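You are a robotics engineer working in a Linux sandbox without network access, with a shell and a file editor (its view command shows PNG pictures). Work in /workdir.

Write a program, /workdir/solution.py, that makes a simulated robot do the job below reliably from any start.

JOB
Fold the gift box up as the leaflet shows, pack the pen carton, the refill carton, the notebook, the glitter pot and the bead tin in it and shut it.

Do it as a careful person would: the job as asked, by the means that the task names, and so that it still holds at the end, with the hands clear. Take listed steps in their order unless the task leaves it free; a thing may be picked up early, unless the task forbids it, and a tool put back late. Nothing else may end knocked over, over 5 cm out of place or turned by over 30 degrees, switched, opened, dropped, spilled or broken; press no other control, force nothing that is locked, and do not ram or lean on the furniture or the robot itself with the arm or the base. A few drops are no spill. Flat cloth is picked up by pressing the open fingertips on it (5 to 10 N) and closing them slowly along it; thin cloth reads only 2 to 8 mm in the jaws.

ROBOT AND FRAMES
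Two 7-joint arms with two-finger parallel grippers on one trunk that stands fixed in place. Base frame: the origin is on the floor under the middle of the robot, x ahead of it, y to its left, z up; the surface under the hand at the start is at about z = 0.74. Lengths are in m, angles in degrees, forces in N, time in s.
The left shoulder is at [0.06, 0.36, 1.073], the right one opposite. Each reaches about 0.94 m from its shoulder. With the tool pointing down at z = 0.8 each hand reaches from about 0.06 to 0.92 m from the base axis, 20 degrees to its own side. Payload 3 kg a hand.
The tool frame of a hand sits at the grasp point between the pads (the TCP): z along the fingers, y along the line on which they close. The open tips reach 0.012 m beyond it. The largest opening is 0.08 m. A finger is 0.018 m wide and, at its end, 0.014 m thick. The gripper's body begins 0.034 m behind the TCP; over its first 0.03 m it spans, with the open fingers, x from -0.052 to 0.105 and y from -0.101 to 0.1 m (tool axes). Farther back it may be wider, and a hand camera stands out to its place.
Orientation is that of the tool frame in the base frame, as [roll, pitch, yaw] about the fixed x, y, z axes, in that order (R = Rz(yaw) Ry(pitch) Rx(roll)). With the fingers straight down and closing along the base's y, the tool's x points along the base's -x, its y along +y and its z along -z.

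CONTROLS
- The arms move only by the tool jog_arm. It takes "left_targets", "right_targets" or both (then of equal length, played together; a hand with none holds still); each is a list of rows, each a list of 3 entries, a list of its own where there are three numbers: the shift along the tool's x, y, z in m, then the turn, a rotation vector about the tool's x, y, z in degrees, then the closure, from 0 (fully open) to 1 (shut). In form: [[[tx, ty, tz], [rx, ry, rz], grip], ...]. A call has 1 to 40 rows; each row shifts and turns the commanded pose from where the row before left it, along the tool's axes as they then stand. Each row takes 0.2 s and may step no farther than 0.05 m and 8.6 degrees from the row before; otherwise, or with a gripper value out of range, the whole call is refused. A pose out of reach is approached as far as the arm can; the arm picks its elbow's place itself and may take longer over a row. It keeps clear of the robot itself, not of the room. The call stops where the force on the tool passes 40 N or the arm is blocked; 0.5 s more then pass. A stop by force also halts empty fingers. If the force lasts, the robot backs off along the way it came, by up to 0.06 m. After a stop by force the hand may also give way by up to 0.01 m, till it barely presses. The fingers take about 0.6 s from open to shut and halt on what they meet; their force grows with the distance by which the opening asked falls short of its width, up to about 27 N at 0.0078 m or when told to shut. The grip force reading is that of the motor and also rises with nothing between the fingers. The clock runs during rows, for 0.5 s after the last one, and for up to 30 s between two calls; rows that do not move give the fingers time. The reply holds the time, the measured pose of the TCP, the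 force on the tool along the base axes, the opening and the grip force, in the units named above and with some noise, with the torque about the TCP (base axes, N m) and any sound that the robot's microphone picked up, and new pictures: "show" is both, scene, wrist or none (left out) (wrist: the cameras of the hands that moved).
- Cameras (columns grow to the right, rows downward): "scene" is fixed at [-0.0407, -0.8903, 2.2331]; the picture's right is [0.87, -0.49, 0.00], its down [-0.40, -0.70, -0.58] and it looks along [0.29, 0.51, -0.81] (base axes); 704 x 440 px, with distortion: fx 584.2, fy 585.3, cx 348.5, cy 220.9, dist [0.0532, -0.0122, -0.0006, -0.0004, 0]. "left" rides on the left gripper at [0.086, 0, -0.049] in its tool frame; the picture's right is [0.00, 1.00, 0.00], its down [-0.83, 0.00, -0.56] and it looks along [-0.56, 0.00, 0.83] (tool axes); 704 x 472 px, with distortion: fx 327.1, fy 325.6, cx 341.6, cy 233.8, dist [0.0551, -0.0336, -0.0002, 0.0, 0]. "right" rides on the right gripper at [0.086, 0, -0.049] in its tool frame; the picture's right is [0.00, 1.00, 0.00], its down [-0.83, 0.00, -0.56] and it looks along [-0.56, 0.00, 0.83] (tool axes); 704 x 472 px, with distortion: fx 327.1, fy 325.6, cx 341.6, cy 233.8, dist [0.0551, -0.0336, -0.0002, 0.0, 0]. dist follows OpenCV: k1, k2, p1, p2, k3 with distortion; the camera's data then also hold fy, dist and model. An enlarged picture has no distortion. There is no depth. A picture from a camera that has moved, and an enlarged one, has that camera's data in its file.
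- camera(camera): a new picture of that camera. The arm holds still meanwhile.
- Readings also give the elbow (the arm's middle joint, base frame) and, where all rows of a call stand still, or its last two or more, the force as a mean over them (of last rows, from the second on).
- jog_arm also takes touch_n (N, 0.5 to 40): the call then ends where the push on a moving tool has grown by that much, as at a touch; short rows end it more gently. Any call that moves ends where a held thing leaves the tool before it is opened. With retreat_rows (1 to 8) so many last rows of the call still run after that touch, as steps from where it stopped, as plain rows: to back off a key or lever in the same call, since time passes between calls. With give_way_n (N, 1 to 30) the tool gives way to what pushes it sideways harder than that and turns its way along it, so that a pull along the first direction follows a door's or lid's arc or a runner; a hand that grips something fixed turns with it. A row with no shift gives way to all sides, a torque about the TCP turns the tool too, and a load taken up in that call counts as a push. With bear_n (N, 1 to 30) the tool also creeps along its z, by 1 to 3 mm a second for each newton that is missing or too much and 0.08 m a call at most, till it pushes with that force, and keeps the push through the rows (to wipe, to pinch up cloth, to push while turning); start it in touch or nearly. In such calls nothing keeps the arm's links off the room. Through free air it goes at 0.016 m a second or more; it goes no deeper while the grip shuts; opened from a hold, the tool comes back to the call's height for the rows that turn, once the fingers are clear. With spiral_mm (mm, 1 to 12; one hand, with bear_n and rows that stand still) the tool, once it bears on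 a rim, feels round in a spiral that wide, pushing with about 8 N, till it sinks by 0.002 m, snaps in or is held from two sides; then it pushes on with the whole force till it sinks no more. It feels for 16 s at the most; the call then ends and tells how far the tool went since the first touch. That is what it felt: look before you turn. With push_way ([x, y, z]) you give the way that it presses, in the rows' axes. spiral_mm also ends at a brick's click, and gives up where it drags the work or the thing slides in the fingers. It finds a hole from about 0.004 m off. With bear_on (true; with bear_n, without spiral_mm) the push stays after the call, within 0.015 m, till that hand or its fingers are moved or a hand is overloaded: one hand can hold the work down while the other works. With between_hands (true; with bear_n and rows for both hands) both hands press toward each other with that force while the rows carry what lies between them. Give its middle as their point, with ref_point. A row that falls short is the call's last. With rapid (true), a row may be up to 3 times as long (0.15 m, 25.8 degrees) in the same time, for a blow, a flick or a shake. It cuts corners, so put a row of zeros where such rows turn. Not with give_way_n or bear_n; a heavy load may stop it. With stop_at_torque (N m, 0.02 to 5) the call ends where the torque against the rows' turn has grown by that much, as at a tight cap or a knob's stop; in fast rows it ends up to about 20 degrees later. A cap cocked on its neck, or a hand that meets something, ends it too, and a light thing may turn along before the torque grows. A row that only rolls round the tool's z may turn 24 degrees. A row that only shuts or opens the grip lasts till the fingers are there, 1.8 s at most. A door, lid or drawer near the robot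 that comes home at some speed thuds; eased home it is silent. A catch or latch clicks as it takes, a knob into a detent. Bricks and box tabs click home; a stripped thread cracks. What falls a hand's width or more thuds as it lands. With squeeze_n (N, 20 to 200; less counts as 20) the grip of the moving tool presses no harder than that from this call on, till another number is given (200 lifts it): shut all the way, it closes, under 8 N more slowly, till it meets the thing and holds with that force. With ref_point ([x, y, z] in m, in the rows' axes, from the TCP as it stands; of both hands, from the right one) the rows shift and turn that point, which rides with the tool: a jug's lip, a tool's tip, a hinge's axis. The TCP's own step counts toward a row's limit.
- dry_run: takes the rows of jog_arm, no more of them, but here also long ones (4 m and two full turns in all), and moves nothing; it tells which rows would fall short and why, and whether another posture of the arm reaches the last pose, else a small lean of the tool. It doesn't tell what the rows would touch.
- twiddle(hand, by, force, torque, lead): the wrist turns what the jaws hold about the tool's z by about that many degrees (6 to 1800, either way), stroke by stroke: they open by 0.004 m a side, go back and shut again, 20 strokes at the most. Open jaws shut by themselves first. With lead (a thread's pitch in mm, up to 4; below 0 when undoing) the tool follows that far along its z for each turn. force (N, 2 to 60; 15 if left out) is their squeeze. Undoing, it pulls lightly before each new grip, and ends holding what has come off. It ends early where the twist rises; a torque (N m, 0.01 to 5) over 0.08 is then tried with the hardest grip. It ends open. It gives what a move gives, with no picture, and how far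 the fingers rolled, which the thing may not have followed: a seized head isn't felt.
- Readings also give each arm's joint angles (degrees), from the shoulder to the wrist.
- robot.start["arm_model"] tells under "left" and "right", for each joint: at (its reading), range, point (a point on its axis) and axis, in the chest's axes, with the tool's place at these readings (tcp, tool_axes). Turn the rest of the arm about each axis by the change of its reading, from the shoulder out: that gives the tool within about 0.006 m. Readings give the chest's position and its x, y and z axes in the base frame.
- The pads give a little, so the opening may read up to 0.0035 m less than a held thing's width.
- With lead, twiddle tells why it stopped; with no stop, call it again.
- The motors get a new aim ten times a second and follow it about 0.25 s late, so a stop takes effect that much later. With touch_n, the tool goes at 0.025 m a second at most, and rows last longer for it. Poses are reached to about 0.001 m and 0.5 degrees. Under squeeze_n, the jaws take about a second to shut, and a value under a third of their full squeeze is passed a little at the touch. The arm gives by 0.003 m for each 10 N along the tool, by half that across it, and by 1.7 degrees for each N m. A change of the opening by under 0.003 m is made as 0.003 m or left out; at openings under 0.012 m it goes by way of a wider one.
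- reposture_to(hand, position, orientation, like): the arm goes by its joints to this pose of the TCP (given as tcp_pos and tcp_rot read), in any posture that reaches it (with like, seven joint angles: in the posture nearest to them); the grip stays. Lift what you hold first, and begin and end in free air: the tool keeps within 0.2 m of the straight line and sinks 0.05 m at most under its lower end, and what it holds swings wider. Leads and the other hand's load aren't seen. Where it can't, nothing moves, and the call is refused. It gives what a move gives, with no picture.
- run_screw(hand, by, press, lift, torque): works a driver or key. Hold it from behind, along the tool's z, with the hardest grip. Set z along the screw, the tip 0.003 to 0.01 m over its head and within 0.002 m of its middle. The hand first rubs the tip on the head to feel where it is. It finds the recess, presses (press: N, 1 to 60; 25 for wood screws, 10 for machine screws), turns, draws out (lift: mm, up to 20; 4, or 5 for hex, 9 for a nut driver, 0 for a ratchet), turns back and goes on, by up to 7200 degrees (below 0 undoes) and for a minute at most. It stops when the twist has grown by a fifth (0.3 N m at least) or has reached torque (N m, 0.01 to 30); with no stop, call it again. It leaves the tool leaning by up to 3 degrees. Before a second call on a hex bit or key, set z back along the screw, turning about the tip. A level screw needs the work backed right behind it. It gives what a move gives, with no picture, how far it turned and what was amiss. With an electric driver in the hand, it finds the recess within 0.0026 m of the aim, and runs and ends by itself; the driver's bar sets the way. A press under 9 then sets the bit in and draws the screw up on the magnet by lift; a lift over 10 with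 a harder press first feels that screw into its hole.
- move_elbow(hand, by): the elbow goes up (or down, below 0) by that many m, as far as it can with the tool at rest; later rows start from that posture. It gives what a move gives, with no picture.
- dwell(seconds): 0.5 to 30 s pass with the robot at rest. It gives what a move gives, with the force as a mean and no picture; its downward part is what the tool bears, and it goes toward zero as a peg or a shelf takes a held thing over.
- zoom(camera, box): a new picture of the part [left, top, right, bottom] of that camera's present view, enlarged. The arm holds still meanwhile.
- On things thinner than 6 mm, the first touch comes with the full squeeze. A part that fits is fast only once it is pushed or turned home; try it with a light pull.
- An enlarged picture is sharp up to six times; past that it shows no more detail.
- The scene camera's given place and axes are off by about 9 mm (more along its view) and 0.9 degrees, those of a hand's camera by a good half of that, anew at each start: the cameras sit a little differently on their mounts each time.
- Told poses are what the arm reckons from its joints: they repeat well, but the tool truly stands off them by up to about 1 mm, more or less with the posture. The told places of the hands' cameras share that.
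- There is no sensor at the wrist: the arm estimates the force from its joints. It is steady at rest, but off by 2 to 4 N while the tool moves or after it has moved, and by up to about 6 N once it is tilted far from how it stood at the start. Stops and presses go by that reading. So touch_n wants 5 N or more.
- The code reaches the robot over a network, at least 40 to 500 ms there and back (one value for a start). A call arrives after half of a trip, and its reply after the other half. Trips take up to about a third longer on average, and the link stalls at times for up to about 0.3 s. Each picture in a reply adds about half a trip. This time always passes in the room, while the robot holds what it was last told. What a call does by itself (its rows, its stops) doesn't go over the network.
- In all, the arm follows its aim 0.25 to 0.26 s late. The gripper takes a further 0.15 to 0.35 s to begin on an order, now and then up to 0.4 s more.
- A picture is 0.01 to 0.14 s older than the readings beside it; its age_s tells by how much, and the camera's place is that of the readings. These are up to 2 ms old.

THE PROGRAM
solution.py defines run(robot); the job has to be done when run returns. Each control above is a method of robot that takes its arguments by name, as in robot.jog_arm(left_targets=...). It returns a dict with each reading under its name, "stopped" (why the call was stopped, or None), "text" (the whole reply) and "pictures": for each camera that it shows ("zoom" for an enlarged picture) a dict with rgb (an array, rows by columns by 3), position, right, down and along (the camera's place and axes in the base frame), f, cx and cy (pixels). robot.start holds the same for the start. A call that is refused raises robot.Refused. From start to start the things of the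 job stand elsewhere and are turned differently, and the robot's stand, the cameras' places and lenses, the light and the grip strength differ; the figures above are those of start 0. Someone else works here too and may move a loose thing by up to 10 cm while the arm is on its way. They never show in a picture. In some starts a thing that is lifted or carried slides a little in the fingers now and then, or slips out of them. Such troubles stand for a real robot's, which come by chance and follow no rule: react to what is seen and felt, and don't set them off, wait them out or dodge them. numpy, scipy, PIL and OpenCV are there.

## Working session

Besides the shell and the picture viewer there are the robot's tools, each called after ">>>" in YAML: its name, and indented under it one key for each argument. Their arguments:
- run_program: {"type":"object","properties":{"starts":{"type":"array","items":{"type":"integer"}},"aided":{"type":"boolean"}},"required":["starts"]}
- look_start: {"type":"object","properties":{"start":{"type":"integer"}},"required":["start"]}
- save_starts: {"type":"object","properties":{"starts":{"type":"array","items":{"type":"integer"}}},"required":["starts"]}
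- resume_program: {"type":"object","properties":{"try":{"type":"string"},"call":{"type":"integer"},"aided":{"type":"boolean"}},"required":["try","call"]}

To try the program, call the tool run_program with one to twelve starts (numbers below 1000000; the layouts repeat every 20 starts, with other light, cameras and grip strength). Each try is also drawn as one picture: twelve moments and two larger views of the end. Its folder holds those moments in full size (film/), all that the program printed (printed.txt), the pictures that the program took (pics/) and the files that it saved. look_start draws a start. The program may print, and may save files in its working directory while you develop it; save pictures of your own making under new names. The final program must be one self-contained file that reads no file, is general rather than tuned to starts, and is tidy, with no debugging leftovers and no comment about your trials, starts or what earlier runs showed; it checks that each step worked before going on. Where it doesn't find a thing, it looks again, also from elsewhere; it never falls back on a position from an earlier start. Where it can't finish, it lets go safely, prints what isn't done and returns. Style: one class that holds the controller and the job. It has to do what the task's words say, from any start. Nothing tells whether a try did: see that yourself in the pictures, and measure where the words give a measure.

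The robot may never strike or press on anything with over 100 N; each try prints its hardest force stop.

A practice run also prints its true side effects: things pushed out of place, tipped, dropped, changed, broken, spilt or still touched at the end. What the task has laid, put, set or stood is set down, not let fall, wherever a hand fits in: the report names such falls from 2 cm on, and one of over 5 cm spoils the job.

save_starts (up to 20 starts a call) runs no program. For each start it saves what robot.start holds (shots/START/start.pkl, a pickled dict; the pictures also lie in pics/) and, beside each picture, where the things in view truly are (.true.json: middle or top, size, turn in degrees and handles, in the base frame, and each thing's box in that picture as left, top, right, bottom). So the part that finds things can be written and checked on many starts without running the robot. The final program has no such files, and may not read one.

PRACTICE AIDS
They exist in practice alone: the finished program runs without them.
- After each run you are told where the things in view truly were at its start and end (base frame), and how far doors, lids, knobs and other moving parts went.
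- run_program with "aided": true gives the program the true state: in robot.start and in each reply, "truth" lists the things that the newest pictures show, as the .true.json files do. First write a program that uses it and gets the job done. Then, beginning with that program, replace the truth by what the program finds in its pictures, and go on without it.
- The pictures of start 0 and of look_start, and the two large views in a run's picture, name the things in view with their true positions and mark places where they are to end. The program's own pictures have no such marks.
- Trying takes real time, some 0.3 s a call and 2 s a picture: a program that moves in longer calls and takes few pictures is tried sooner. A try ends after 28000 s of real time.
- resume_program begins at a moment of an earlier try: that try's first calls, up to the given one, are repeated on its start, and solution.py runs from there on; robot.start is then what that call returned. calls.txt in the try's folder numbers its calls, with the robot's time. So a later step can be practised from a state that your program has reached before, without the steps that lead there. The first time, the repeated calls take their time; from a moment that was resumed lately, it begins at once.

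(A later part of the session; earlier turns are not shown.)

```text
start 52: the program ran to its end; ended at 344 s after 180 calls; force stops 0; side effects: gift box right back ear is still touched; picture: runs/087_start52/film.png
truly, at the start (base frame, m): gift box middle [0.646, -0.116, 0.741], turned 158.0 degrees; pen carton middle [0.649, 0.305, 0.768], turned 91.0 degrees; gift box inside top [0.645, -0.118, 0.743], turned 158.0 degrees; refill carton middle [0.706, 0.298, 0.766], turned 94.0 degrees; notebook middle [0.801, 0.266, 0.766], turned 97.0 degrees; glitter pot middle [0.771, 0.357, 0.767], turned 93.0 degrees; bead tin middle [0.846, 0.361, 0.767], turned 93.0 degrees; gift box right side middle [0.539, -0.073, 0.741], turned to 0.0 degrees (shut 90.0, open 0.0); gift box back wall middle [0.6, -0.228, 0.741], turned to -0.0 degrees (shut 90.0, open 0.0); gift box right back ear middle [0.493, -0.184, 0.741], turned to 0.0 degrees (shut 90.0, open 0.0); gift box front wall middle [0.691, -0.005, 0.741], turned to -0.0 degrees (shut 90.0, open 0.0); gift box right front ear middle [0.585, 0.041, 0.741], turned to -0.0 degrees (shut 90.0, open 0.0); gift box left side middle [0.753, -0.16, 0.741], turned to 0.0 degrees (shut 90.0, open 0.0); gift box wall top middle [0.702, 0.021, 0.741], turned to -0.0 degrees (shut 90.0, open 0.0); gift box left back ear middle [0.707, -0.271, 0.741], turned to 0.0 degrees (shut 90.0, open 0.0); gift box inner wall middle [0.712, 0.046, 0.741], turned to 0.0 degrees (shut 90.0, open 0.0)
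truly, at the end (base frame, m): gift box middle [0.572, -0.062, 0.741], turned 178.0 degrees; pen carton middle [0.649, 0.305, 0.768], turned 91.0 degrees; gift box inside top [0.572, -0.064, 0.743], turned 178.0 degrees; refill carton middle [0.706, 0.298, 0.766], turned 94.0 degrees; notebook middle [0.801, 0.266, 0.766], turned 97.0 degrees; glitter pot middle [0.771, 0.357, 0.767], turned 93.0 degrees; bead tin middle [0.846, 0.361, 0.767], turned 93.0 degrees; gift box back wall middle [0.567, -0.183, 0.742], turned to 0.1 degrees (shut 90.0, open 0.0); gift box inner wall middle [0.577, 0.048, 0.803], turned to 26.8 degrees (shut 90.0, open 0.0); gift box right back ear middle [0.502, -0.154, 0.767], turned to 88.2 degrees (shut 90.0, open 0.0); gift box left back ear middle [0.635, -0.159, 0.768], turned to 88.8 degrees (shut 90.0, open 0.0); gift box wall top middle [0.578, 0.064, 0.782], turned to 52.8 degrees (shut 90.0, open 0.0); gift box front wall middle [0.577, 0.05, 0.76], turned to 50.0 degrees (shut 90.0, open 0.0); gift box left front ear middle [0.641, 0.031, 0.768], turned to 83.4 degrees (shut 90.0, open 0.0); gift box right front ear middle [0.512, 0.037, 0.768], turned to 83.6 degrees (shut 90.0, open 0.0); gift box right side middle [0.479, -0.058, 0.766], turned to 85.7 degrees (shut 90.0, open 0.0)
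truly, parts that move: gift box right side turns from 90 (shut) to 0 (open) degrees: 0 at the start, 0 to 145.4 on the way, 85.7 at the end; gift box back wall turns from 90 (shut) to 0 (open) degrees: -0 at the start, -0 to 0.3 on the way, 0.1 at the end; gift box right back ear turns from 90 (shut) to 0 (open) degrees: 0 at the start, -25.6 to 152.6 on the way, 88.2 at the end; gift box front wall turns from 90 (shut) to 0 (open) degrees: -0 at the start, -0 to 90.3 on the way, 50 at the end; gift box right front ear turns from 90 (shut) to 0 (open) degrees: -0 at the start, -25.6 to 152.8 on the way, 83.6 at the end; gift box left side turns from 90 (shut) to 0 (open) degrees: 0 at the start, 0 to 146.7 on the way, 90 at the end; gift box wall top turns from 90 (shut) to 0 (open) degrees: -0 at the start, -0 to 97.3 on the way, 52.8 at the end; gift box left back ear turns from 90 (shut) to 0 (open) degrees: 0 at the start, -27.9 to 156.7 on the way, 88.8 at the end
fold the front wall: stopped in row 3 (left hand): the held thing left the tool; the commanded pose is now the measured one
self.attempt(*steps[0]):
                    ~~~~~~~~~~~~^^^^^^^^^^^
  File "solution.py", line 1356, in attempt
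    return super().attempt(task, logged)
           ~~~~~~~~~~~~~~~^^^^^^^^^^^^^^
  File "solution.py", line 1277, in attempt
    self.back_off()
    ~~~~~~~~~~~~~^^
  File "solution.py", line 1358, in back_off
    s.say('  back off', s.n); super().back_off()
                              ~~~~~~~~~~~~~~~~^^
  File "solution.py", line 1257, in back_off
    self.move(hand, [self.shifted(hand, UP * max(20, 120 - self.aim[hand].position[2]))], 80)
    ~~~~~~~~~^^^^^^^^^^^^^^^^^^^^^^^^^^^^^^^^^^^^^^^^^^^^^^^^^^^^^^^^^^^^^^^^^^^^^^^^^^^^^^^^
  File "solution.py", line 282, in move
    raise Failed(reply['stopped'] or f'a pose of the {hand} hand is out of reach')
<run_path>.Failed: stopped in row 6 (left hand): the held thing left the tool; the commanded pose is now the measured one

end 269 MB 180 344 rt 1113

start 54: the program ran to its end; ended at 959 s after 506 calls; force stops 2, the hardest at 57 N; side effects: none; picture: runs/087_start54/film.png
truly, at the start (base frame, m): gift box middle [0.666, -0.146, 0.741], turned 171.0 degrees; pen carton middle [0.605, 0.249, 0.768], turned 88.0 degrees; gift box inside top [0.666, -0.147, 0.743], turned 171.0 degrees; refill carton middle [0.662, 0.239, 0.766], turned 91.0 degrees; notebook middle [0.755, 0.201, 0.766], turned 94.0 degrees; glitter pot middle [0.73, 0.294, 0.767], turned 90.0 degrees; bead tin middle [0.805, 0.295, 0.767], turned 90.0 degrees; order board middle [0.71, 0.249, 0.749], turned 90.0 degrees; gift box right side middle [0.552, -0.127, 0.741], turned to 0.0 degrees (shut 90.0, open 0.0); gift box right front ear middle [0.572, -0.006, 0.741], turned to -0.0 degrees (shut 90.0, open 0.0); gift box right back ear middle [0.533, -0.246, 0.741], turned to 0.0 degrees (shut 90.0, open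 0.0); gift box front wall middle [0.686, -0.027, 0.741], turned to -0.0 degrees (shut 90.0, open 0.0); gift box wall top middle [0.69, 0.0, 0.741], turned to -0.0 degrees (shut 90.0, open 0.0); gift box back wall middle [0.647, -0.265, 0.741], turned to -0.0 degrees (shut 90.0, open 0.0); gift box inner wall middle [0.695, 0.027, 0.741], turned to 0.0 degrees (shut 90.0, open 0.0); gift box left side middle [0.78, -0.165, 0.741], turned to 0.0 degrees (shut 90.0, open 0.0)
truly, at the end (base frame, m): gift box middle [0.6, -0.016, 0.741], turned 178.0 degrees; gift box inside top [0.6, -0.018, 0.743], turned 178.0 degrees; gift box lid middle [0.599, -0.024, 0.786], turned to 94.5 degrees (shut 90.0, open 0.0); gift box wall top middle [0.602, 0.077, 0.79], turned to 83.5 degrees (shut 90.0, open 0.0); gift box inner wall middle [0.602, 0.073, 0.767], turned to 95.6 degrees (shut 90.0, open 0.0); gift box front wall middle [0.602, 0.08, 0.766], turned to 89.4 degrees (shut 90.0, open 0.0); gift box lid flap middle [0.602, 0.069, 0.763], turned to 85.2 degrees (shut 90.0, open 0.0); gift box right front ear middle [0.54, 0.079, 0.766], turned to 89.6 degrees (shut 90.0, open 0.0); gift box left lid wing middle [0.686, -0.023, 0.767], turned to 90.2 degrees (shut 90.0, open 0.0); gift box right lid wing middle [0.512, -0.019, 0.767], turned to 89.1 degrees (shut 90.0, open 0.0); gift box left side middle [0.691, -0.019, 0.766], turned to 89.8 degrees (shut 90.0, open 0.0); gift box right side middle [0.508, -0.014, 0.766], turned to 89.7 degrees (shut 90.0, open 0.0); gift box back wall middle [0.597, -0.114, 0.766], turned to 87.5 degrees (shut 90.0, open 0.0); order board middle [0.71, 0.249, 0.749], turned 90.0 degrees; gift box leaflet middle [0.965, -0.117, 0.873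], turned -104.0 degrees
truly, parts that move: gift box right side turns from 90 (shut) to 0 (open) degrees: 0 at the start, 0 to 146.7 on the way, 89.7 at the end; gift box right front ear turns from 90 (shut) to 0 (open) degrees: -0 at the start, -27.9 to 153.1 on the way, 89.6 at the end; gift box right back ear turns from 90 (shut) to 0 (open) degrees: 0 at the start, -27.9 to 152.7 on the way, 89.4 at the end; gift box front wall turns from 90 (shut) to 0 (open) degrees: -0 at the start, -0 to 90.4 on the way, 89.4 at the end; gift box wall top turns from 90 (shut) to 0 (open) degrees: -0 at the start, -0 to 98 on the way, 83.5 at the end; gift box back wall turns from 90 (shut) to 0 (open) degrees: -0 at the start, -0.2 to 90.5 on the way, 87.5 at the end; gift box inner wall turns from 90 (shut) to 0 (open) degrees: 0 at the start, 0 to 109 on the way, 95.6 at the end; gift box left side turns from 90 (shut) to 0 (open) degrees: 0 at the start, 0 to 146.1 on the way, 89.8 at the end
pack the refill carton: the refill carton is not where it was seen
pack the refill carton: the refill carton is not where it was seen
shut the lid: the lid does not stay down
shut the lid: stopped in row 3 (right hand): the force on the tool passed its limit at 52 N (the readings are from after the stop); the commanded pose is now the measured one
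shut the lid: stopped in row 9 (right hand): the force on the tool passed its limit at 57 N (the readings are from after the stop) (hand on the other arm); the commanded pose is now the measured one
Not done: shut the lid
end 269 MB 506 959 rt 2793

start 55: the program ran to its end; ended at 105 s after 49 calls; force stops 0; side effects: gift box is still touched; picture: runs/087_start55/film.png
truly, at the start (base frame, m): gift box middle [0.41, -0.128, 0.741], turned -168.0 degrees; pen carton middle [0.436, 0.179, 0.768], turned 97.0 degrees; gift box inside top [0.41, -0.13, 0.743], turned -168.0 degrees; refill carton middle [0.494, 0.178, 0.766], turned 99.0 degrees; notebook middle [0.591, 0.154, 0.766], turned 103.0 degrees; glitter pot middle [0.552, 0.243, 0.767], turned 99.0 degrees; bead tin middle [0.627, 0.254, 0.767], turned 99.0 degrees; gift box leaflet middle [0.697, -0.218, 0.873], turned -85.0 degrees; order board middle [0.54, 0.195, 0.749], turned 99.0 degrees; gift box left side middle [0.523, -0.104, 0.741], turned to 0.0 degrees (shut 90.0, open 0.0); gift box left back ear middle [0.548, -0.222, 0.741], turned to 0.0 degrees (shut 90.0, open 0.0); gift box back wall middle [0.435, -0.246, 0.741], turned to -0.0 degrees (shut 90.0, open 0.0); gift box left front ear middle [0.498, 0.016, 0.741], turned to -0.0 degrees (shut 90.0, open 0.0); gift box left lid wing middle [0.562, -0.341, 0.741], turned to 0.0 degrees (shut 90.0, open 0.0); gift box front wall middle [0.386, -0.01, 0.741], turned to -0.0 degrees (shut 90.0, open 0.0); gift box lid middle [0.458, -0.359, 0.741], turned to 0.0 degrees (shut 90.0, open 0.0)
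truly, at the end (base frame, m): gift box middle [0.411, -0.128, 0.741], turned -169.0 degrees; gift box inside top [0.411, -0.129, 0.743], turned -169.0 degrees; notebook middle [0.591, 0.154, 0.766], turned 103.0 degrees; glitter pot middle [0.552, 0.243, 0.767], turned 99.0 degrees; bead tin middle [0.627, 0.254, 0.767], turned 99.0 degrees; gift box back wall middle [0.434, -0.246, 0.741], turned to 0.2 degrees (shut 90.0, open 0.0); gift box right front ear middle [0.291, -0.027, 0.765], turned to -11.0 degrees (shut 90.0, open 0.0); gift box right side middle [0.319, -0.145, 0.766], turned to 84.6 degrees (shut 90.0, open 0.0); gift box front wall middle [0.388, -0.009, 0.742], turned to 0.0 degrees (shut 90.0, open 0.0); gift box left back ear middle [0.547, -0.224, 0.742], turned to 0.1 degrees (shut 90.0, open 0.0); gift box left side middle [0.525, -0.106, 0.742], turned to 0.1 degrees (shut 90.0, open 0.0); gift box wall top middle [0.383, 0.018, 0.742], turned to 0.0 degrees (shut 90.0, open 0.0); gift box right back ear middle [0.336, -0.264, 0.765], turned to -11.0 degrees (shut 90.0, open 0.0); gift box inner wall middle [0.378, 0.044, 0.742], turned to -0.0 degrees (shut 90.0, open 0.0); gift box lid middle [0.455, -0.36, 0.742], turned to -0.2 degrees (shut 90.0, open 0.0); gift box left lid wing middle [0.56, -0.343, 0.742], turned to -0.0 degrees (shut 90.0, open 0.0)
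truly, parts that move: gift box left side turns from 90 (shut) to 0 (open) degrees: 0 at the start, 0 to 0.1 on the way, 0.1 at the end; gift box left back ear turns from 90 (shut) to 0 (open) degrees: 0 at the start, 0 to 0.1 on the way, 0.1 at the end; gift box back wall turns from 90 (shut) to 0 (open) degrees: -0 at the start, -0 to 0.2 on the way, 0.2 at the end; gift box left front ear turns from 90 (shut) to 0 (open) degrees: -0 at the start, -0 to -0 on the way, -0 at the end; gift box left lid wing turns from 90 (shut) to 0 (open) degrees: 0 at the start, 0 to 0 on the way, -0 at the end; gift box front wall turns from 90 (shut) to 0 (open) degrees: -0 at the start, -0 to -0 on the way, 0 at the end; gift box lid turns from 90 (shut) to 0 (open) degrees: 0 at the start, -0.2 to 0 on the way, -0.2 at the end; gift box inner wall turns from 90 (shut) to 0 (open) degrees: 0 at the start, 0 to 0 on the way, -0 at the end
fold the near side: a pose of the left hand is out of reach
^^
  File "solution.py", line 1282, in run
    while steps and self.attempt(*steps[0]):
                    ~~~~~~~~~~~~^^^^^^^^^^^
  File "solution.py", line 1356, in attempt
    return super().attempt(task, logged)
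           ~~~~~~~~~~~~~~~^^^^^^^^^^^^^^
  File "solution.py", line 1277, in attempt
    self.back_off()
    ~~~~~~~~~~~~~^^
  File "solution.py", line 1358, in back_off
    s.say('  back off', s.n); super().back_off()
                              ~~~~~~~~~~~~~~~~^^
  File "solution.py", line 1257, in back_off
    self.move(hand, [self.shifted(hand, UP * max(20, 120 - self.aim[hand].position[2]))], 80)
    ~~~~~~~~~^^^^^^^^^^^^^^^^^^^^^^^^^^^^^^^^^^^^^^^^^^^^^^^^^^^^^^^^^^^^^^^^^^^^^^^^^^^^^^^^
  File "solution.py", line 282, in move
    raise Failed(reply['stopped'] or f'a pose of the {hand} hand is out of reach')
<run_path>.Failed: a pose of the left hand is out of reach

end 269 MB 49 105 rt 325

start 57: the program ran to its end; ended at 104 s after 49 calls; force stops 0; side effects: gift box is still touched; picture: runs/087_start57/film.png
truly, at the start (base frame, m): gift box middle [0.554, -0.162, 0.741], turned -163.0 degrees; pen carton middle [0.458, 0.183, 0.768], turned 160.0 degrees; gift box inside top [0.554, -0.163, 0.743], turned -163.0 degrees; refill carton middle [0.485, 0.234, 0.766], turned 163.0 degrees; notebook middle [0.55, 0.31, 0.766], turned 166.0 degrees; glitter pot middle [0.454, 0.315, 0.767], turned 162.0 degrees; bead tin middle [0.477, 0.387, 0.767], turned 162.0 degrees; order board middle [0.491, 0.282, 0.749], turned 162.0 degrees; gift box right front ear middle [0.408, -0.078, 0.741], turned to -0.0 degrees (shut 90.0, open 0.0); gift box wall top middle [0.511, -0.02, 0.741], turned to -0.0 degrees (shut 90.0, open 0.0); gift box inner wall middle [0.503, 0.006, 0.741], turned to 0.0 degrees (shut 90.0, open 0.0); gift box front wall middle [0.519, -0.046, 0.741], turned to -0.0 degrees (shut 90.0, open 0.0);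 gift box right side middle [0.443, -0.195, 0.741], turned to 0.0 degrees (shut 90.0, open 0.0); gift box left front ear middle [0.629, -0.011, 0.741], turned to -0.0 degrees (shut 90.0, open 0.0); gift box left side middle [0.664, -0.128, 0.741], turned to 0.0 degrees (shut 90.0, open 0.0); gift box right back ear middle [0.478, -0.31, 0.741], turned to 0.0 degrees (shut 90.0, open 0.0)
truly, at the end (base frame, m): gift box middle [0.554, -0.161, 0.741], turned -164.0 degrees; pen carton middle [0.458, 0.183, 0.768], turned 160.0 degrees; gift box inside top [0.554, -0.162, 0.743], turned -164.0 degrees; refill carton middle [0.485, 0.234, 0.766], turned 163.0 degrees; notebook middle [0.55, 0.31, 0.766], turned 166.0 degrees; gift box back wall middle [0.587, -0.277, 0.741], turned to 0.2 degrees (shut 90.0, open 0.0); gift box right front ear middle [0.425, -0.071, 0.765], turned to -9.8 degrees (shut 90.0, open 0.0); gift box right side middle [0.463, -0.187, 0.766], turned to 84.1 degrees (shut 90.0, open 0.0); gift box front wall middle [0.52, -0.045, 0.742], turned to 0.0 degrees (shut 90.0, open 0.0); gift box left back ear middle [0.698, -0.244, 0.742], turned to 0.1 degrees (shut 90.0, open 0.0); gift box left side middle [0.665, -0.129, 0.742], turned to 0.1 degrees (shut 90.0, open 0.0); gift box wall top middle [0.513, -0.018, 0.742], turned to -0.0 degrees (shut 90.0, open 0.0); gift box right back ear middle [0.492, -0.303, 0.765], turned to -9.8 degrees (shut 90.0, open 0.0); gift box inner wall middle [0.505, 0.008, 0.742], turned to -0.0 degrees (shut 90.0, open 0.0); gift box lid middle [0.619, -0.388, 0.742], turned to -0.2 degrees (shut 90.0, open 0.0); gift box left lid wing middle [0.722, -0.362, 0.742], turned to -0.0 degrees (shut 90.0, open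 0.0)
truly, parts that move: gift box right front ear turns from 90 (shut) to 0 (open) degrees: -0 at the start, -25.2 to -0 on the way, -9.8 at the end; gift box wall top turns from 90 (shut) to 0 (open) degrees: -0 at the start, -0 to -0 on the way, -0 at the end; gift box inner wall turns from 90 (shut) to 0 (open) degrees: 0 at the start, 0 to 0 on the way, -0 at the end; gift box front wall turns from 90 (shut) to 0 (open) degrees: -0 at the start, -0 to -0 on the way, 0 at the end; gift box right side turns from 90 (shut) to 0 (open) degrees: 0 at the start, 0 to 145.3 on the way, 84.1 at the end; gift box left front ear turns from 90 (shut) to 0 (open) degrees: -0 at the start, -0 to -0 on the way, -0 at the end; gift box left side turns from 90 (shut) to 0 (open) degrees: 0 at the start, 0 to 0.1 on the way, 0.1 at the end; gift box right back ear turns from 90 (shut) to 0 (open) degrees: 0 at the start, -25.1 to 0.1 on the way, -9.8 at the end
fold the near side: a pose of the left hand is out of reach
^^
  File "solution.py", line 1282, in run
    while steps and self.attempt(*steps[0]):
                    ~~~~~~~~~~~~^^^^^^^^^^^
  File "solution.py", line 1356, in attempt
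    return super().attempt(task, logged)
           ~~~~~~~~~~~~~~~^^^^^^^^^^^^^^
  File "solution.py", line 1277, in attempt
    self.back_off()
    ~~~~~~~~~~~~~^^
  File "solution.py", line 1358, in back_off
    s.say('  back off', s.n); super().back_off()
                              ~~~~~~~~~~~~~~~~^^
  File "solution.py", line 1257, in back_off
    self.move(hand, [self.shifted(hand, UP * max(20, 120 - self.aim[hand].position[2]))], 80)
    ~~~~~~~~~^^^^^^^^^^^^^^^^^^^^^^^^^^^^^^^^^^^^^^^^^^^^^^^^^^^^^^^^^^^^^^^^^^^^^^^^^^^^^^^^
  File "solution.py", line 282, in move
    raise Failed(reply['stopped'] or f'a pose of the {hand} hand is out of reach')
<run_path>.Failed: a pose of the left hand is out of reach

end 269 MB 49 104 rt 334

start 59: the program ran to its end; ended at 83 s after 43 calls; force stops 0; side effects: none; picture: runs/087_start59/film.png
truly, at the start (base frame, m): gift box middle [0.36, -0.163, 0.741], turned -174.0 degrees; pen carton middle [0.435, 0.168, 0.768], turned 96.0 degrees; gift box inside top [0.36, -0.165, 0.743], turned -174.0 degrees; refill carton middle [0.493, 0.167, 0.766], turned 99.0 degrees; notebook middle [0.591, 0.142, 0.766], turned 102.0 degrees; glitter pot middle [0.553, 0.231, 0.767], turned 98.0 degrees; bead tin middle [0.627, 0.241, 0.767], turned 98.0 degrees; gift box leaflet middle [0.701, -0.288, 0.873], turned -84.0 degrees; gift box left side middle [0.475, -0.151, 0.741], turned to 0.0 degrees (shut 90.0, open 0.0); gift box left back ear middle [0.487, -0.271, 0.741], turned to 0.0 degrees (shut 90.0, open 0.0); order board middle [0.539, 0.183, 0.749], turned 98.0 degrees; gift box left front ear middle [0.462, -0.03, 0.741], turned to -0.0 degrees (shut 90.0, open 0.0); gift box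 left lid wing middle [0.489, -0.391, 0.741], turned to 0.0 degrees (shut 90.0, open 0.0); gift box back wall middle [0.372, -0.283, 0.741], turned to -0.0 degrees (shut 90.0, open 0.0); gift box front wall middle [0.347, -0.043, 0.741], turned to -0.0 degrees (shut 90.0, open 0.0); gift box wall top middle [0.344, -0.016, 0.741], turned to -0.0 degrees (shut 90.0, open 0.0)
truly, at the end (base frame, m): gift box middle [0.36, -0.163, 0.741], turned -175.0 degrees; pen carton middle [0.435, 0.168, 0.768], turned 96.0 degrees; gift box inside top [0.36, -0.165, 0.743], turned -175.0 degrees; refill carton middle [0.493, 0.167, 0.766], turned 99.0 degrees; notebook middle [0.591, 0.142, 0.766], turned 102.0 degrees; glitter pot middle [0.553, 0.231, 0.767], turned 98.0 degrees; bead tin middle [0.627, 0.241, 0.767], turned 98.0 degrees; gift box back wall middle [0.372, -0.284, 0.742], turned to 0.1 degrees (shut 90.0, open 0.0); gift box right front ear middle [0.234, -0.053, 0.747], turned to -0.0 degrees (shut 90.0, open 0.0); gift box right side middle [0.246, -0.174, 0.747], turned to 14.0 degrees (shut 90.0, open 0.0); gift box left back ear middle [0.486, -0.272, 0.742], turned to 0.1 degrees (shut 90.0, open 0.0); gift box left side middle [0.475, -0.152, 0.742], turned to 0.1 degrees (shut 90.0, open 0.0); gift box front wall middle [0.348, -0.043, 0.742], turned to 0.0 degrees (shut 90.0, open 0.0); gift box right back ear middle [0.257, -0.294, 0.747], turned to 0.1 degrees (shut 90.0, open 0.0); gift box wall top middle [0.346, -0.016, 0.742], turned to -0.0 degrees (shut 90.0, open 0.0); gift box lid middle [0.383, -0.399, 0.742], turned to -0.1 degrees (shut 90.0, open 0.0)
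truly, parts that move: gift box left side turns from 90 (shut) to 0 (open) degrees: 0 at the start, 0 to 0.1 on the way, 0.1 at the end; gift box left back ear turns from 90 (shut) to 0 (open) degrees: 0 at the start, 0 to 0.1 on the way, 0.1 at the end; gift box left front ear turns from 90 (shut) to 0 (open) degrees: -0 at the start, -0 to -0 on the way, -0 at the end; gift box left lid wing turns from 90 (shut) to 0 (open) degrees: 0 at the start, 0 to 0 on the way, 0 at the end; gift box back wall turns from 90 (shut) to 0 (open) degrees: -0 at the start, -0 to 0.2 on the way, 0.1 at the end; gift box front wall turns from 90 (shut) to 0 (open) degrees: -0 at the start, -0 to -0 on the way, 0 at the end; gift box wall top turns from 90 (shut) to 0 (open) degrees: -0 at the start, -0 to -0 on the way, -0 at the end; gift box inner wall turns from 90 (shut) to 0 (open) degrees: 0 at the start, 0 to 0 on the way, -0 at the end
fold the near side: a pose of the right hand is out of reach
^^
  File "solution.py", line 1282, in run
    while steps and self.attempt(*steps[0]):
                    ~~~~~~~~~~~~^^^^^^^^^^^
  File "solution.py", line 1356, in attempt
    return super().attempt(task, logged)
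           ~~~~~~~~~~~~~~~^^^^^^^^^^^^^^
  File "solution.py", line 1277, in attempt
    self.back_off()
    ~~~~~~~~~~~~~^^
  File "solution.py", line 1358, in back_off
    s.say('  back off', s.n); super().back_off()
                              ~~~~~~~~~~~~~~~~^^
  File "solution.py", line 1257, in back_off
    self.move(hand, [self.shifted(hand, UP * max(20, 120 - self.aim[hand].position[2]))], 80)
    ~~~~~~~~~^^^^^^^^^^^^^^^^^^^^^^^^^^^^^^^^^^^^^^^^^^^^^^^^^^^^^^^^^^^^^^^^^^^^^^^^^^^^^^^^
  File "solution.py", line 282, in move
    raise Failed(reply['stopped'] or f'a pose of the {hand} hand is out of reach')
<run_path>.Failed: a pose of the left hand is out of reach

end 270 MB 43 83 rt 272
```

```bash
cd /workdir; ls; ls src dev runs | head -150; wc src/*
```

```text
dev
pics
runs
shots
solution.py
src
start0
tmp
dev:
ed.py
f1.py
f2.py
f3.py
f4.py
f5.py
f6.py
f7.py
g1.py
h1.py
h2.py
h3.py
h4.py
h5.py
kin.py
lib.py
mk.py
mk.sh
mock.py
off.py
vis.py
wrap.py

runs:
002_start2
003_start3
004_start10
005_start10
006_start10
007_start10
008_start10
009_start10
010_start10
011_start16
012_start10
013_start10
014_start10
015_start10
016_start10
017_start10
018_start10
019_start10
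020_start10
021_start10
022_start10
023_start10
024_start10
025_start10
025_start15
025_start8
026_start10
026_start8
027_start10
028_start10
028_start8
029_start10
029_start8
030_start10
030_start8
031_start10
032_start8
033_start10
033_start3
033_start8
034_start10
034_start3
035_start3
036_start8
037_start10
037_start3
037_start8
038_start8
039_start3
039_start8
040_start10
040_start8
041_start8
042_start8
043_start3
043_start8
044_start14
044_start4
044_start8
045_start10
046_start10
046_start4
047_start10
047_start4
048_start4
048_start8
049_start8
050_start8
051_start8
052_start8
053_start8
054_start8
055_start8
056_start8
057_start8
058_start8
059_start8
060_start8
061_start8
062_start8
063_start8
064_start8
065_start8
066_start8
067_start8
068_start8
069_start8
070_start8
071_start8
072_start8
073_start8
074_start8
075_start8
076_start8
077_start8
078_start8
079_start8
080_start8
081_start8
082_start8
083_start8
084_start8
085_start20
085_start21
085_start24
085_start29
085_start31
085_start33
085_start34
085_start35
085_start39
086_start8
087_start40
087_start41
087_start44
087_start47
087_start48
087_start49
087_start51
087_start52
087_start54
087_start55
087_start57
087_start59

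  189  1192  8275 src/a_head.py
  191  1156  9707 src/b_move.py
  230  1741 14026 src/c_see.py
   67   499  4090 src/d_find.py
  359  2368 19182 src/e_job.py
  153   883  7383 src/f_pack.py
  100   635  5377 src/g_shut.py
 1289  8474 68040 total
```

```bash
cd /workdir; cat src/a_head.py src/b_move.py
```

```text
"""Fold the gift box, pack the order in it and shut it.

Lengths are in mm, heights count from the table top and angles are in degrees. The box frame lies under the middle
of the box's floor: X points to the side that is far from the robot, Y to the front wall and away from the lid.
"""
from collections import namedtuple
from functools import partial
from types import SimpleNamespace

import cv2
import numpy as np
from scipy.spatial.transform import Rotation

TABLE = 740.0
HALF = 1.45  # half the card's thickness
UP = np.array([0.0, 0.0, 1.0])
TIPS = (0, 0, 12)  # the finger tips in the tool frame
HAND_HULL = np.array([[(-55, -104, -130), (34, 104, -32)], [(-60, -50, -330), (108, 50, -28)],
                      [(-11, -62, -34), (11, 62, 13)]])  # body, wrist with camera, fingers
HANDS = ('left', 'right')
SIGN = {'left': 1, 'right': -1}
OTHER = {'left': 'right', 'right': 'left'}
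SHOULDER = {'left': np.array([60.0, 360.0]), 'right': np.array([60.0, -360.0])}
SIDE = {-1: 'near', 1: 'far'}
END = {-1: 'back', 1: 'front'}

# name: (length, width, height), hues of its rim (None: grey), its place in the box and the bearing of the camera there
ITEMS = {
    'pen carton': ((148, 24, 20), (250, 305), (-47, -2, 90)),
    'refill carton': ((118, 22, 17), (195, 235), (48, -2, 90)),
    'notebook': ((76, 54, 17), (110, 175), (0, -38, 180)),
    'glitter pot': ((35, 35, 19), (22, 68), (-25, 36, 180)),
    'bead tin': ((41, 41, 19), None, (25, 35, 180)),
}
SURE = (0.95, 1.1)  # the score from which a coloured and a grey item count as found
GRIP = 7  # height of the finger tips over the bottom of a held item
CARRY = 70  # height of the finger tips while they carry
ASIDE = 18  # how far the cartons are pushed on toward the sides, where the fingers could not set them
BOARD = (280, 190, 18)
LEAFLET = (420, 134, 265)  # width of its face, how far that leans back, height

# What each stage needs, in the box frame: places that the wrists go to, points that have to be before the leaflet,
# points that have to be off the board and points that have to be on the table.
Room = namedtuple('Room', 'left right before off on')
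FLOOR = [(-80, -85), (-80, 85)]
FRONT = [(-140, 158), (-88, 205), (0, 205), (88, 205), (140, 158)]
TRAY = [(-100, 105), (0, 105), (100, 105)]
ROOM = {
    'far side': Room([(22, 140), (-16, 66)], [(102, -66), (20, -66)], [(200, -130), (200, 0), (145, 155), (135, -310)],
                     FRONT, FLOOR),
    'tray': Room([(0, 70), (85, 170), (0, 300)], [(0, -70), (-85, -170), (85, -170)],
                 [(165, -150), (165, 150), (135, -310)], FRONT + [(-110, 245), (0, 260), (110, 245)], FLOOR),
    'far wing': Room([(10, -97), (-16, -131)], [(86, -290), (15, -290)], [(190, -340), (190, -240), (110, 100)],
                     TRAY, FLOOR + [(-60, -290)]),
    'near wing': Room([(-10, -97), (16, -131)], [(-86, -290), (0, -345), (0, -410)], [(110, -330), (110, 100)],
                      TRAY, FLOOR + [(-140, -300), (-20, -375)]),
    'lid': Room([(95, 0), (0, -38), (0, 230)], [(0, -330), (0, -440), (0, -100)], [(175, -50), (175, 50), (110, -330)],
                TRAY + [(0, 150)], FLOOR),
}

Pose = namedtuple('Pose', 'position axes opening')
Pad = namedtuple('Pad', 'hand crease outward camera')


class Failed(Exception):
    """A move was stopped, or a step did not work."""


def vec(*values):
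    return np.array(values, float)


def along(angle):
    return vec(np.cos(np.radians(angle)), np.sin(np.radians(angle)))


def across(angle):
    return along(angle + 90)


def bearing(way):
    return np.degrees(np.arctan2(way[1], way[0]))


def unit(vectors):
    return vectors / np.maximum(np.linalg.norm(vectors, axis=-1, keepdims=True), 1e-9)


def turn(rotvec):
    return Rotation.from_rotvec(rotvec, degrees=True).as_matrix()


def spin(yaw):
    return turn(UP * yaw)


def wrap(angle, period=360):
    return (angle + period / 2) % period - period / 2


def placed(points, pose):
    """Points of a thing that stands at pose (x, y, yaw), in the frame that the pose is given in."""
    return np.asarray(points, float) @ spin(pose[2]).T + vec(pose[0], pose[1], 0)


def tool(camera, lean=(0, 0)):
    """Axes of a hand that points down, its camera to one side and its top leaning by so many degrees to X and Y."""
    x = unit(vec(*camera[:2], 0))
    return turn(vec(-lean[1], lean[0], 0)) @ np.stack([x, np.cross(-UP, x), -UP], 1)


def on_card(*links, off=-HALF):
    """The end of a chain of panels (length, fold), on its outer face: outward from the first crease, and height."""
    point, angle = vec(0, HALF), 0
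    for length, fold in links:
        angle += fold
        point = point + length * along(angle)
    return point + off * across(angle)


def dots(corners, step):
    """Points along the outline of a convex shape, the outward normal at each and the number of its edge."""
    corners = np.asarray(corners, float)
    points, normals, numbers = [], [], []
    for i, (a, b) in enumerate(zip(corners, np.roll(corners, -1, 0))):
        normal = unit(vec(b[1] - a[1], a[0] - b[0], 0))
        normal *= np.sign(normal[:2] @ (a - corners.mean(0)))
        count = max(1, round(np.linalg.norm(b - a) / step))
        points += [(*(a + (b - a) * (k + 0.5) / count), 0) for k in range(count)]
        normals += [normal] * count
        numbers += [i] * count
    return np.array(points), np.array(normals), np.array(numbers)


def oblong(length, width):
    return [(-length / 2, -width / 2), (length / 2, -width / 2), (length / 2, width / 2), (-length / 2, width / 2)]


def outside(points, pose, size):
    """How far points lie outside an oblong that stands at pose (x, y, yaw)."""
    beyond = abs(((points - vec(*pose[:2], 0)) @ spin(pose[2]))[..., :2]) - vec(*size[:2]) / 2
    return np.linalg.norm(np.maximum(beyond, 0), axis=-1) + np.minimum(beyond.max(-1), 0)


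def family(name):
    """A panel and all that hang on it."""
    return [name] + [kin for child, panel in PANELS.items() if panel.parent == name for kin in family(child)]


def blank():
    """The panels of the flat card. The first edge of each is the crease that joins it to its parent."""
    def strip(y0, y1, x0, x1):
        return [(-x0, y0), (x0, y0), (x1, y1), (-x1, y1)]

    shapes = {
        'floor': (None, strip(-96.5, 96.5, 91.5, 91.5)),
        'front wall': ('floor', strip(96.5, 144.7, 91.5, 91.5)),
        'wall top': ('front wall', strip(144.7, 151.2, 88.5, 88.5)),
        'inner wall': ('wall top', strip(151.2, 197.4, 88.5, 86)),
        'back wall': ('floor', strip(-96.5, -144.5, 91.5, 91.5)),
        'lid': ('back wall', strip(-144.5, -327.6, 87, 87)),
        'flap': ('lid', strip(-327.6, -366.8, 82.2, 70.3)),
    }
    for sx, side in SIDE.items():
        for name, parent, corners in (
                ('side', 'floor', [(91.5, -93.3), (91.5, 93.3), (139, 93.3), (139, -93.3)]),
                ('front ear', f'{side} side', [(94, 93.3), (137.5, 93.3), (137.5, 132.9), (127, 152.9), (94, 152.9)]),
                ('back ear', f'{side} side', [(94, -93.3), (137.5, -93.3), (137.5, -128.8), (127, -148.8), (94, -148.8)]),
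                ('wing', 'lid', [(87, -149.3), (87, -320.5), (126.5, -304.8), (126.5, -193.6), (118.7, -179.1),
                                 (110.3, -166.1), (104, -158.8), (96, -153.1)])):
            shapes[f'{side} {name}'] = (parent, [(sx * x, y) for x, y in corners])
    panels = {}
    for name, (parent, corners) in shapes.items():
        points, normals, numbers = dots(corners, 7)
        first = np.unique(numbers, return_index=True)[1]
        panels[name] = SimpleNamespace(
            parent=parent, points=points, normals=normals, crease=numbers == 0, hinge=points[0],
            axis=np.cross(-normals[0], UP), sides=normals[first], limits=(points * normals)[first].sum(1))
    edge = panels['inner wall'].points
    edge[(edge[:, 1] > 197) & (abs(abs(edge[:, 0]) - 50) < 17), 1] += 2.7  # the two tabs
    for panel in panels.values():
        if panel.parent:
            parent = panels[panel.parent]
            parent.crease |= abs((parent.points - panel.hinge) @ panel.normals[0]) < 0.1
    return panels


PANELS = blank()
SLOTS = [np.concatenate(part) for part in zip(*(dots(np.add(oblong(36.5, 4.6), (x, 90.2)), 3) for x in (-50, 50)))]


class GiftBox:
    """Drives the two arms, keeps track of the card and its folds, and does the job."""

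    def __init__(self, robot):
        self.robot, self.now = robot, dict(robot.start)
        self.aim = {hand: Pose(*self.measured(hand), min(self.width(hand), 80)) for hand in HANDS}
        self.mount = {hand: np.zeros(6) for hand in HANDS}
        self.angle = dict.fromkeys(PANELS, 0.0)
        self.box = vec(500, -130, 0)
        self.items = {}
        self.board = self.leaflet = self.table_edge = self.held = None

    # ---------------------------------------------------------------- readings

    def call(self, control, **arguments):
        try:
            reply = getattr(self.robot, control)(**arguments)
        except self.robot.Refused as refusal:
            raise Failed(f'{control} was refused: {refusal}') from refusal
        self.now.update(reply)
        return reply

    def measured(self, hand):
        axes = Rotation.from_euler('xyz', self.now[f'{hand}_tcp_rot'], degrees=True).as_matrix()
        return 1000 * vec(*self.now[f'{hand}_tcp_pos']) - TABLE * UP, axes

    def width(self, hand):
        return 1000 * self.now[f'{hand}_width']

    def force(self, hand):
        return vec(*self.now[f'{hand}_wrist_force']) @ spin(self.box[2])

    def in_box(self, points):
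        return (points - vec(*self.box[:2], 0)) @ spin(self.box[2])

    def place_of(self, hand, point=TIPS):
        position, axes = self.measured(hand)
        return self.in_box(position + axes @ point)

    def jacobian(self, hand):
        model = self.robot.start['arm_model'][hand]
        points, axes = np.array([*model['point'], model['tcp']]), np.array(model['axis'])
        for i, change in enumerate(np.subtract(self.now[f'{hand}_joint angles'], model['at'])):
            rotation = turn(axes[i] * change)
            points[i + 1:] = (points[i + 1:] - points[i]) @ rotation.T + points[i]
            axes[i + 1:] = axes[i + 1:] @ rotation.T
        return np.vstack([np.cross(axes, points[7] - points[:7]).T, axes.T])

    # ---------------------------------------------------------------- moving

    def pose(self, hand, place, axes, point=TIPS, opening=None, push=None):
        """The pose that brings a point of the tool to a place in the box frame, allowing for the give under a push."""
        axes = spin(self.box[2]) @ axes
        position = placed(place, self.box) - axes @ point
        if push is not None:
            force, jacobian = spin(self.box[2]) @ push, self.jacobian(hand)
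            torque = np.cross(axes @ point, force) / 1000
            give = jacobian @ (vec(0.5, 0.5, 0.5, 0.5, 1.4, 1.4, 1.4) * (np.r_[force, torque] @ jacobian))
            position = position + give[:3] + axes @ (vec(0.145, 0.145, 0.29) * (force @ axes))
            axes = turn(np.degrees(give[3:] / 1000) + 1.7 * torque) @ axes
        return Pose(position, axes, opening)

    def rows(self, hand, way, speed, rate):
        """Rows for jog_arm that lead through the poses of a way, at so many mm and degrees a second at the most."""
        rows = []
        for position, axes, opening in way:
            start = self.aim[hand]
            rotvec = Rotation.from_matrix(start.axes.T @ axes).as_rotvec(degrees=True)
            seconds = max(np.linalg.norm(position - start.position) / speed, np.linalg.norm(rotvec) / rate)
            count = max(1, int(np.ceil(seconds / 0.2 - 1e-6)))
            self.aim[hand] = Pose(position, axes, start.opening if opening is None else opening)
            grip = float(np.clip(1 - self.aim[hand].opening / 80, 0, 1))
            for k in range(count):
                shift = (position - start.position) @ start.axes @ turn(rotvec * k / count) / count / 1000
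                rows.append([shift.tolist(), (rotvec / count).tolist(), grip])
        return rows

    def move(self, hand, way, speed=200, rate=40, other_way=None, **options):
        """Move a hand, or both. Gives the text of the reply."""
        ways = {hand: way, OTHER[hand]: other_way} if other_way else {hand: way}
        rows = {hand: self.rows(hand, way, speed, rate) for hand, way in ways.items()}
        count = max(map(len, rows.values()))
        for mine in rows.values():
            mine += [[[0, 0, 0], [0, 0, 0], mine[-1][2]]] * (count - len(mine))
        for first in range(0, count, 40):
            reply = self.call('jog_arm', **{f'{h}_targets': rows[h][first:first + 40] for h in rows}, **options)
            short = 'out of reach' in reply['text']
            if reply['stopped'] or short:
                for moved in rows:
                    self.aim[moved] = Pose(*self.measured(moved), self.aim[moved].opening)
                raise Failed(reply['stopped'] or f'a pose of the {hand} hand is out of reach')
        return reply['text']

    def shifted(self, hand, shift, opening=None):
        return Pose(self.aim[hand].position + shift, self.aim[hand].axes, opening)

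    @staticmethod
    def wrist_turn(hand, position, axes):
        """The tool's tilt, and the bearing of its camera, counted on the way round that the last joint can go."""
        pivot = np.cross(UP, -axes[:, 2])
        tilt = unit(pivot) * np.degrees(np.arctan2(np.linalg.norm(pivot), -axes[2, 2]))
        middle = bearing(position[:2] - SHOULDER[hand]) + 180 - 45 * SIGN[hand]
        return tilt, middle + wrap(bearing(turn(-tilt) @ axes[:, 0]) - middle)

    def travel(self, hand, goal, height=95, speed=250):
        """Go up to a height, across, and down to a pose in free air."""
        start = self.aim[hand]
        (tilt0, yaw0), (tilt1, yaw1) = (self.wrist_turn(hand, *pose[:2]) for pose in (start, goal))
        top0, top1 = (vec(*pose.position[:2], max(pose.position[2], height)) for pose in (start, goal))
        count = 1 + int(max(np.linalg.norm(top1 - top0) / (0.18 * speed),
                            np.hypot(yaw1 - yaw0, np.linalg.norm(tilt1 - tilt0)) / 8))
        way = [Pose(top0, start.axes, None)]
        for k in [*np.arange(1, count + 1) / count, 1]:
            axes = turn(tilt0 + k * (tilt1 - tilt0)) @ tool(along(yaw0 + k * (yaw1 - yaw0)))
            way.append(Pose(top0 + k * (top1 - top0), axes, goal.opening))
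        for above in (60, 45, 30, 15, 0):
            if above <= top1[2] - goal.position[2]:
                way.append(goal._replace(position=goal.position + above * UP))
        self.move(hand, way, speed, 42)

    def settle(self, hand):
        """In free air, take the measured pose for the commanded one where a stop has set them apart."""
        position, axes = self.measured(hand)
        aim = self.aim[hand]
        if np.linalg.norm(position - aim.position) > 2.5 or np.linalg.norm(axes - aim.axes) > 0.035:
            self.aim[hand] = Pose(position, axes, aim.opening)

    def wait(self, seconds):
        self.call('dwell', seconds=seconds)

    def rest(self, hand, y=190, z=110):
        """Hover beside the tray, with the camera on it."""
        sign = SIGN[hand]
        self.travel(hand, self.pose(hand, (0, sign * y, z), tool((0, sign), (0, 10 * sign)), opening=80))

    def park(self, hand):
        self.travel(hand, Pose(vec(500, 370 * SIGN[hand] - 70, 300), tool((-1, 0)), None), 200)

    def hold(self, hand, spot, lean=0, push=31):
        """Press the card on the table with the open finger tips, after a last look from just above it."""
        if self.held == (hand, spot):
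            return
        last, before = self.held or (hand, (np.inf, np.inf))
        height = 25 if np.linalg.norm(np.subtract(spot, before)) < 45 else 95
        self.let_go()
        if last != hand:
            self.rest(last)
        axes, point = tool((0, SIGN[hand]), (0, lean * SIGN[hand])), (9 * (lean > 0), 0, 12)

        def at(z, force=0):
            return self.pose(hand, (*spot, z), axes, point, 80, -force * UP)

        for _ in range(3):
            self.travel(hand, at(25), height)
            if self.look() < 8:
                break
        idle = self.force(hand)[2]
        self.held = hand, spot
        self.move(hand, [at(12)], 60)
        self.move(hand, [at(3.2), at(3.2, 0.8 * push)], 20)
        self.move(hand, [at(3.2, 1.8 * push - (self.force(hand)[2] - idle))], 20)
        if self.force(hand)[2] - idle < 0.6 * push:
            raise Failed('the hand does not bear on the card')

    def let_go(self):
        if self.held:
            hand, self.held = self.held[0], None
            position, axes = self.measured(hand)
            self.move(hand, [Pose(position + 10 * UP, axes, None)], 30)

    def at(self, pad, spot, push=None, opening=80, x=0, y=None, lean=0, pitch=0, yaw=0):
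        """The pose that brings the tip of the outer pad to a spot (outward from a crease, height), pushing so hard.

        x and y name another point of the tips, toward the camera and outward. lean tilts the top of the hand outward,
        pitch lowers the camera and yaw brings it inward.
        """
        outward, camera = vec(*pad.outward, 0), vec(*pad.camera, 0)
        axes = turn(np.cross(outward, camera) * yaw) @ turn(np.cross(UP, camera) * pitch) @ tool(camera, outward * lean)
        place = vec(*pad.crease, spot[1]) + outward * spot[0] + camera * x
        push = None if push is None else outward * push[0] + UP * push[1]
        return self.pose(pad.hand, place, axes, self.pad_point(pad, x, opening / 2 if y is None else y), opening, push)

    @staticmethod
    def pad_point(pad, x, y):
        return vec(x, y * np.sign(tool(pad.camera)[:2, 1] @ pad.outward), TIPS[2])

    def pad_spot(self, pad, x, y):
        place = self.place_of(pad.hand, self.pad_point(pad, x, y))
        return vec((place[:2] - pad.crease) @ pad.outward, place[2])
```

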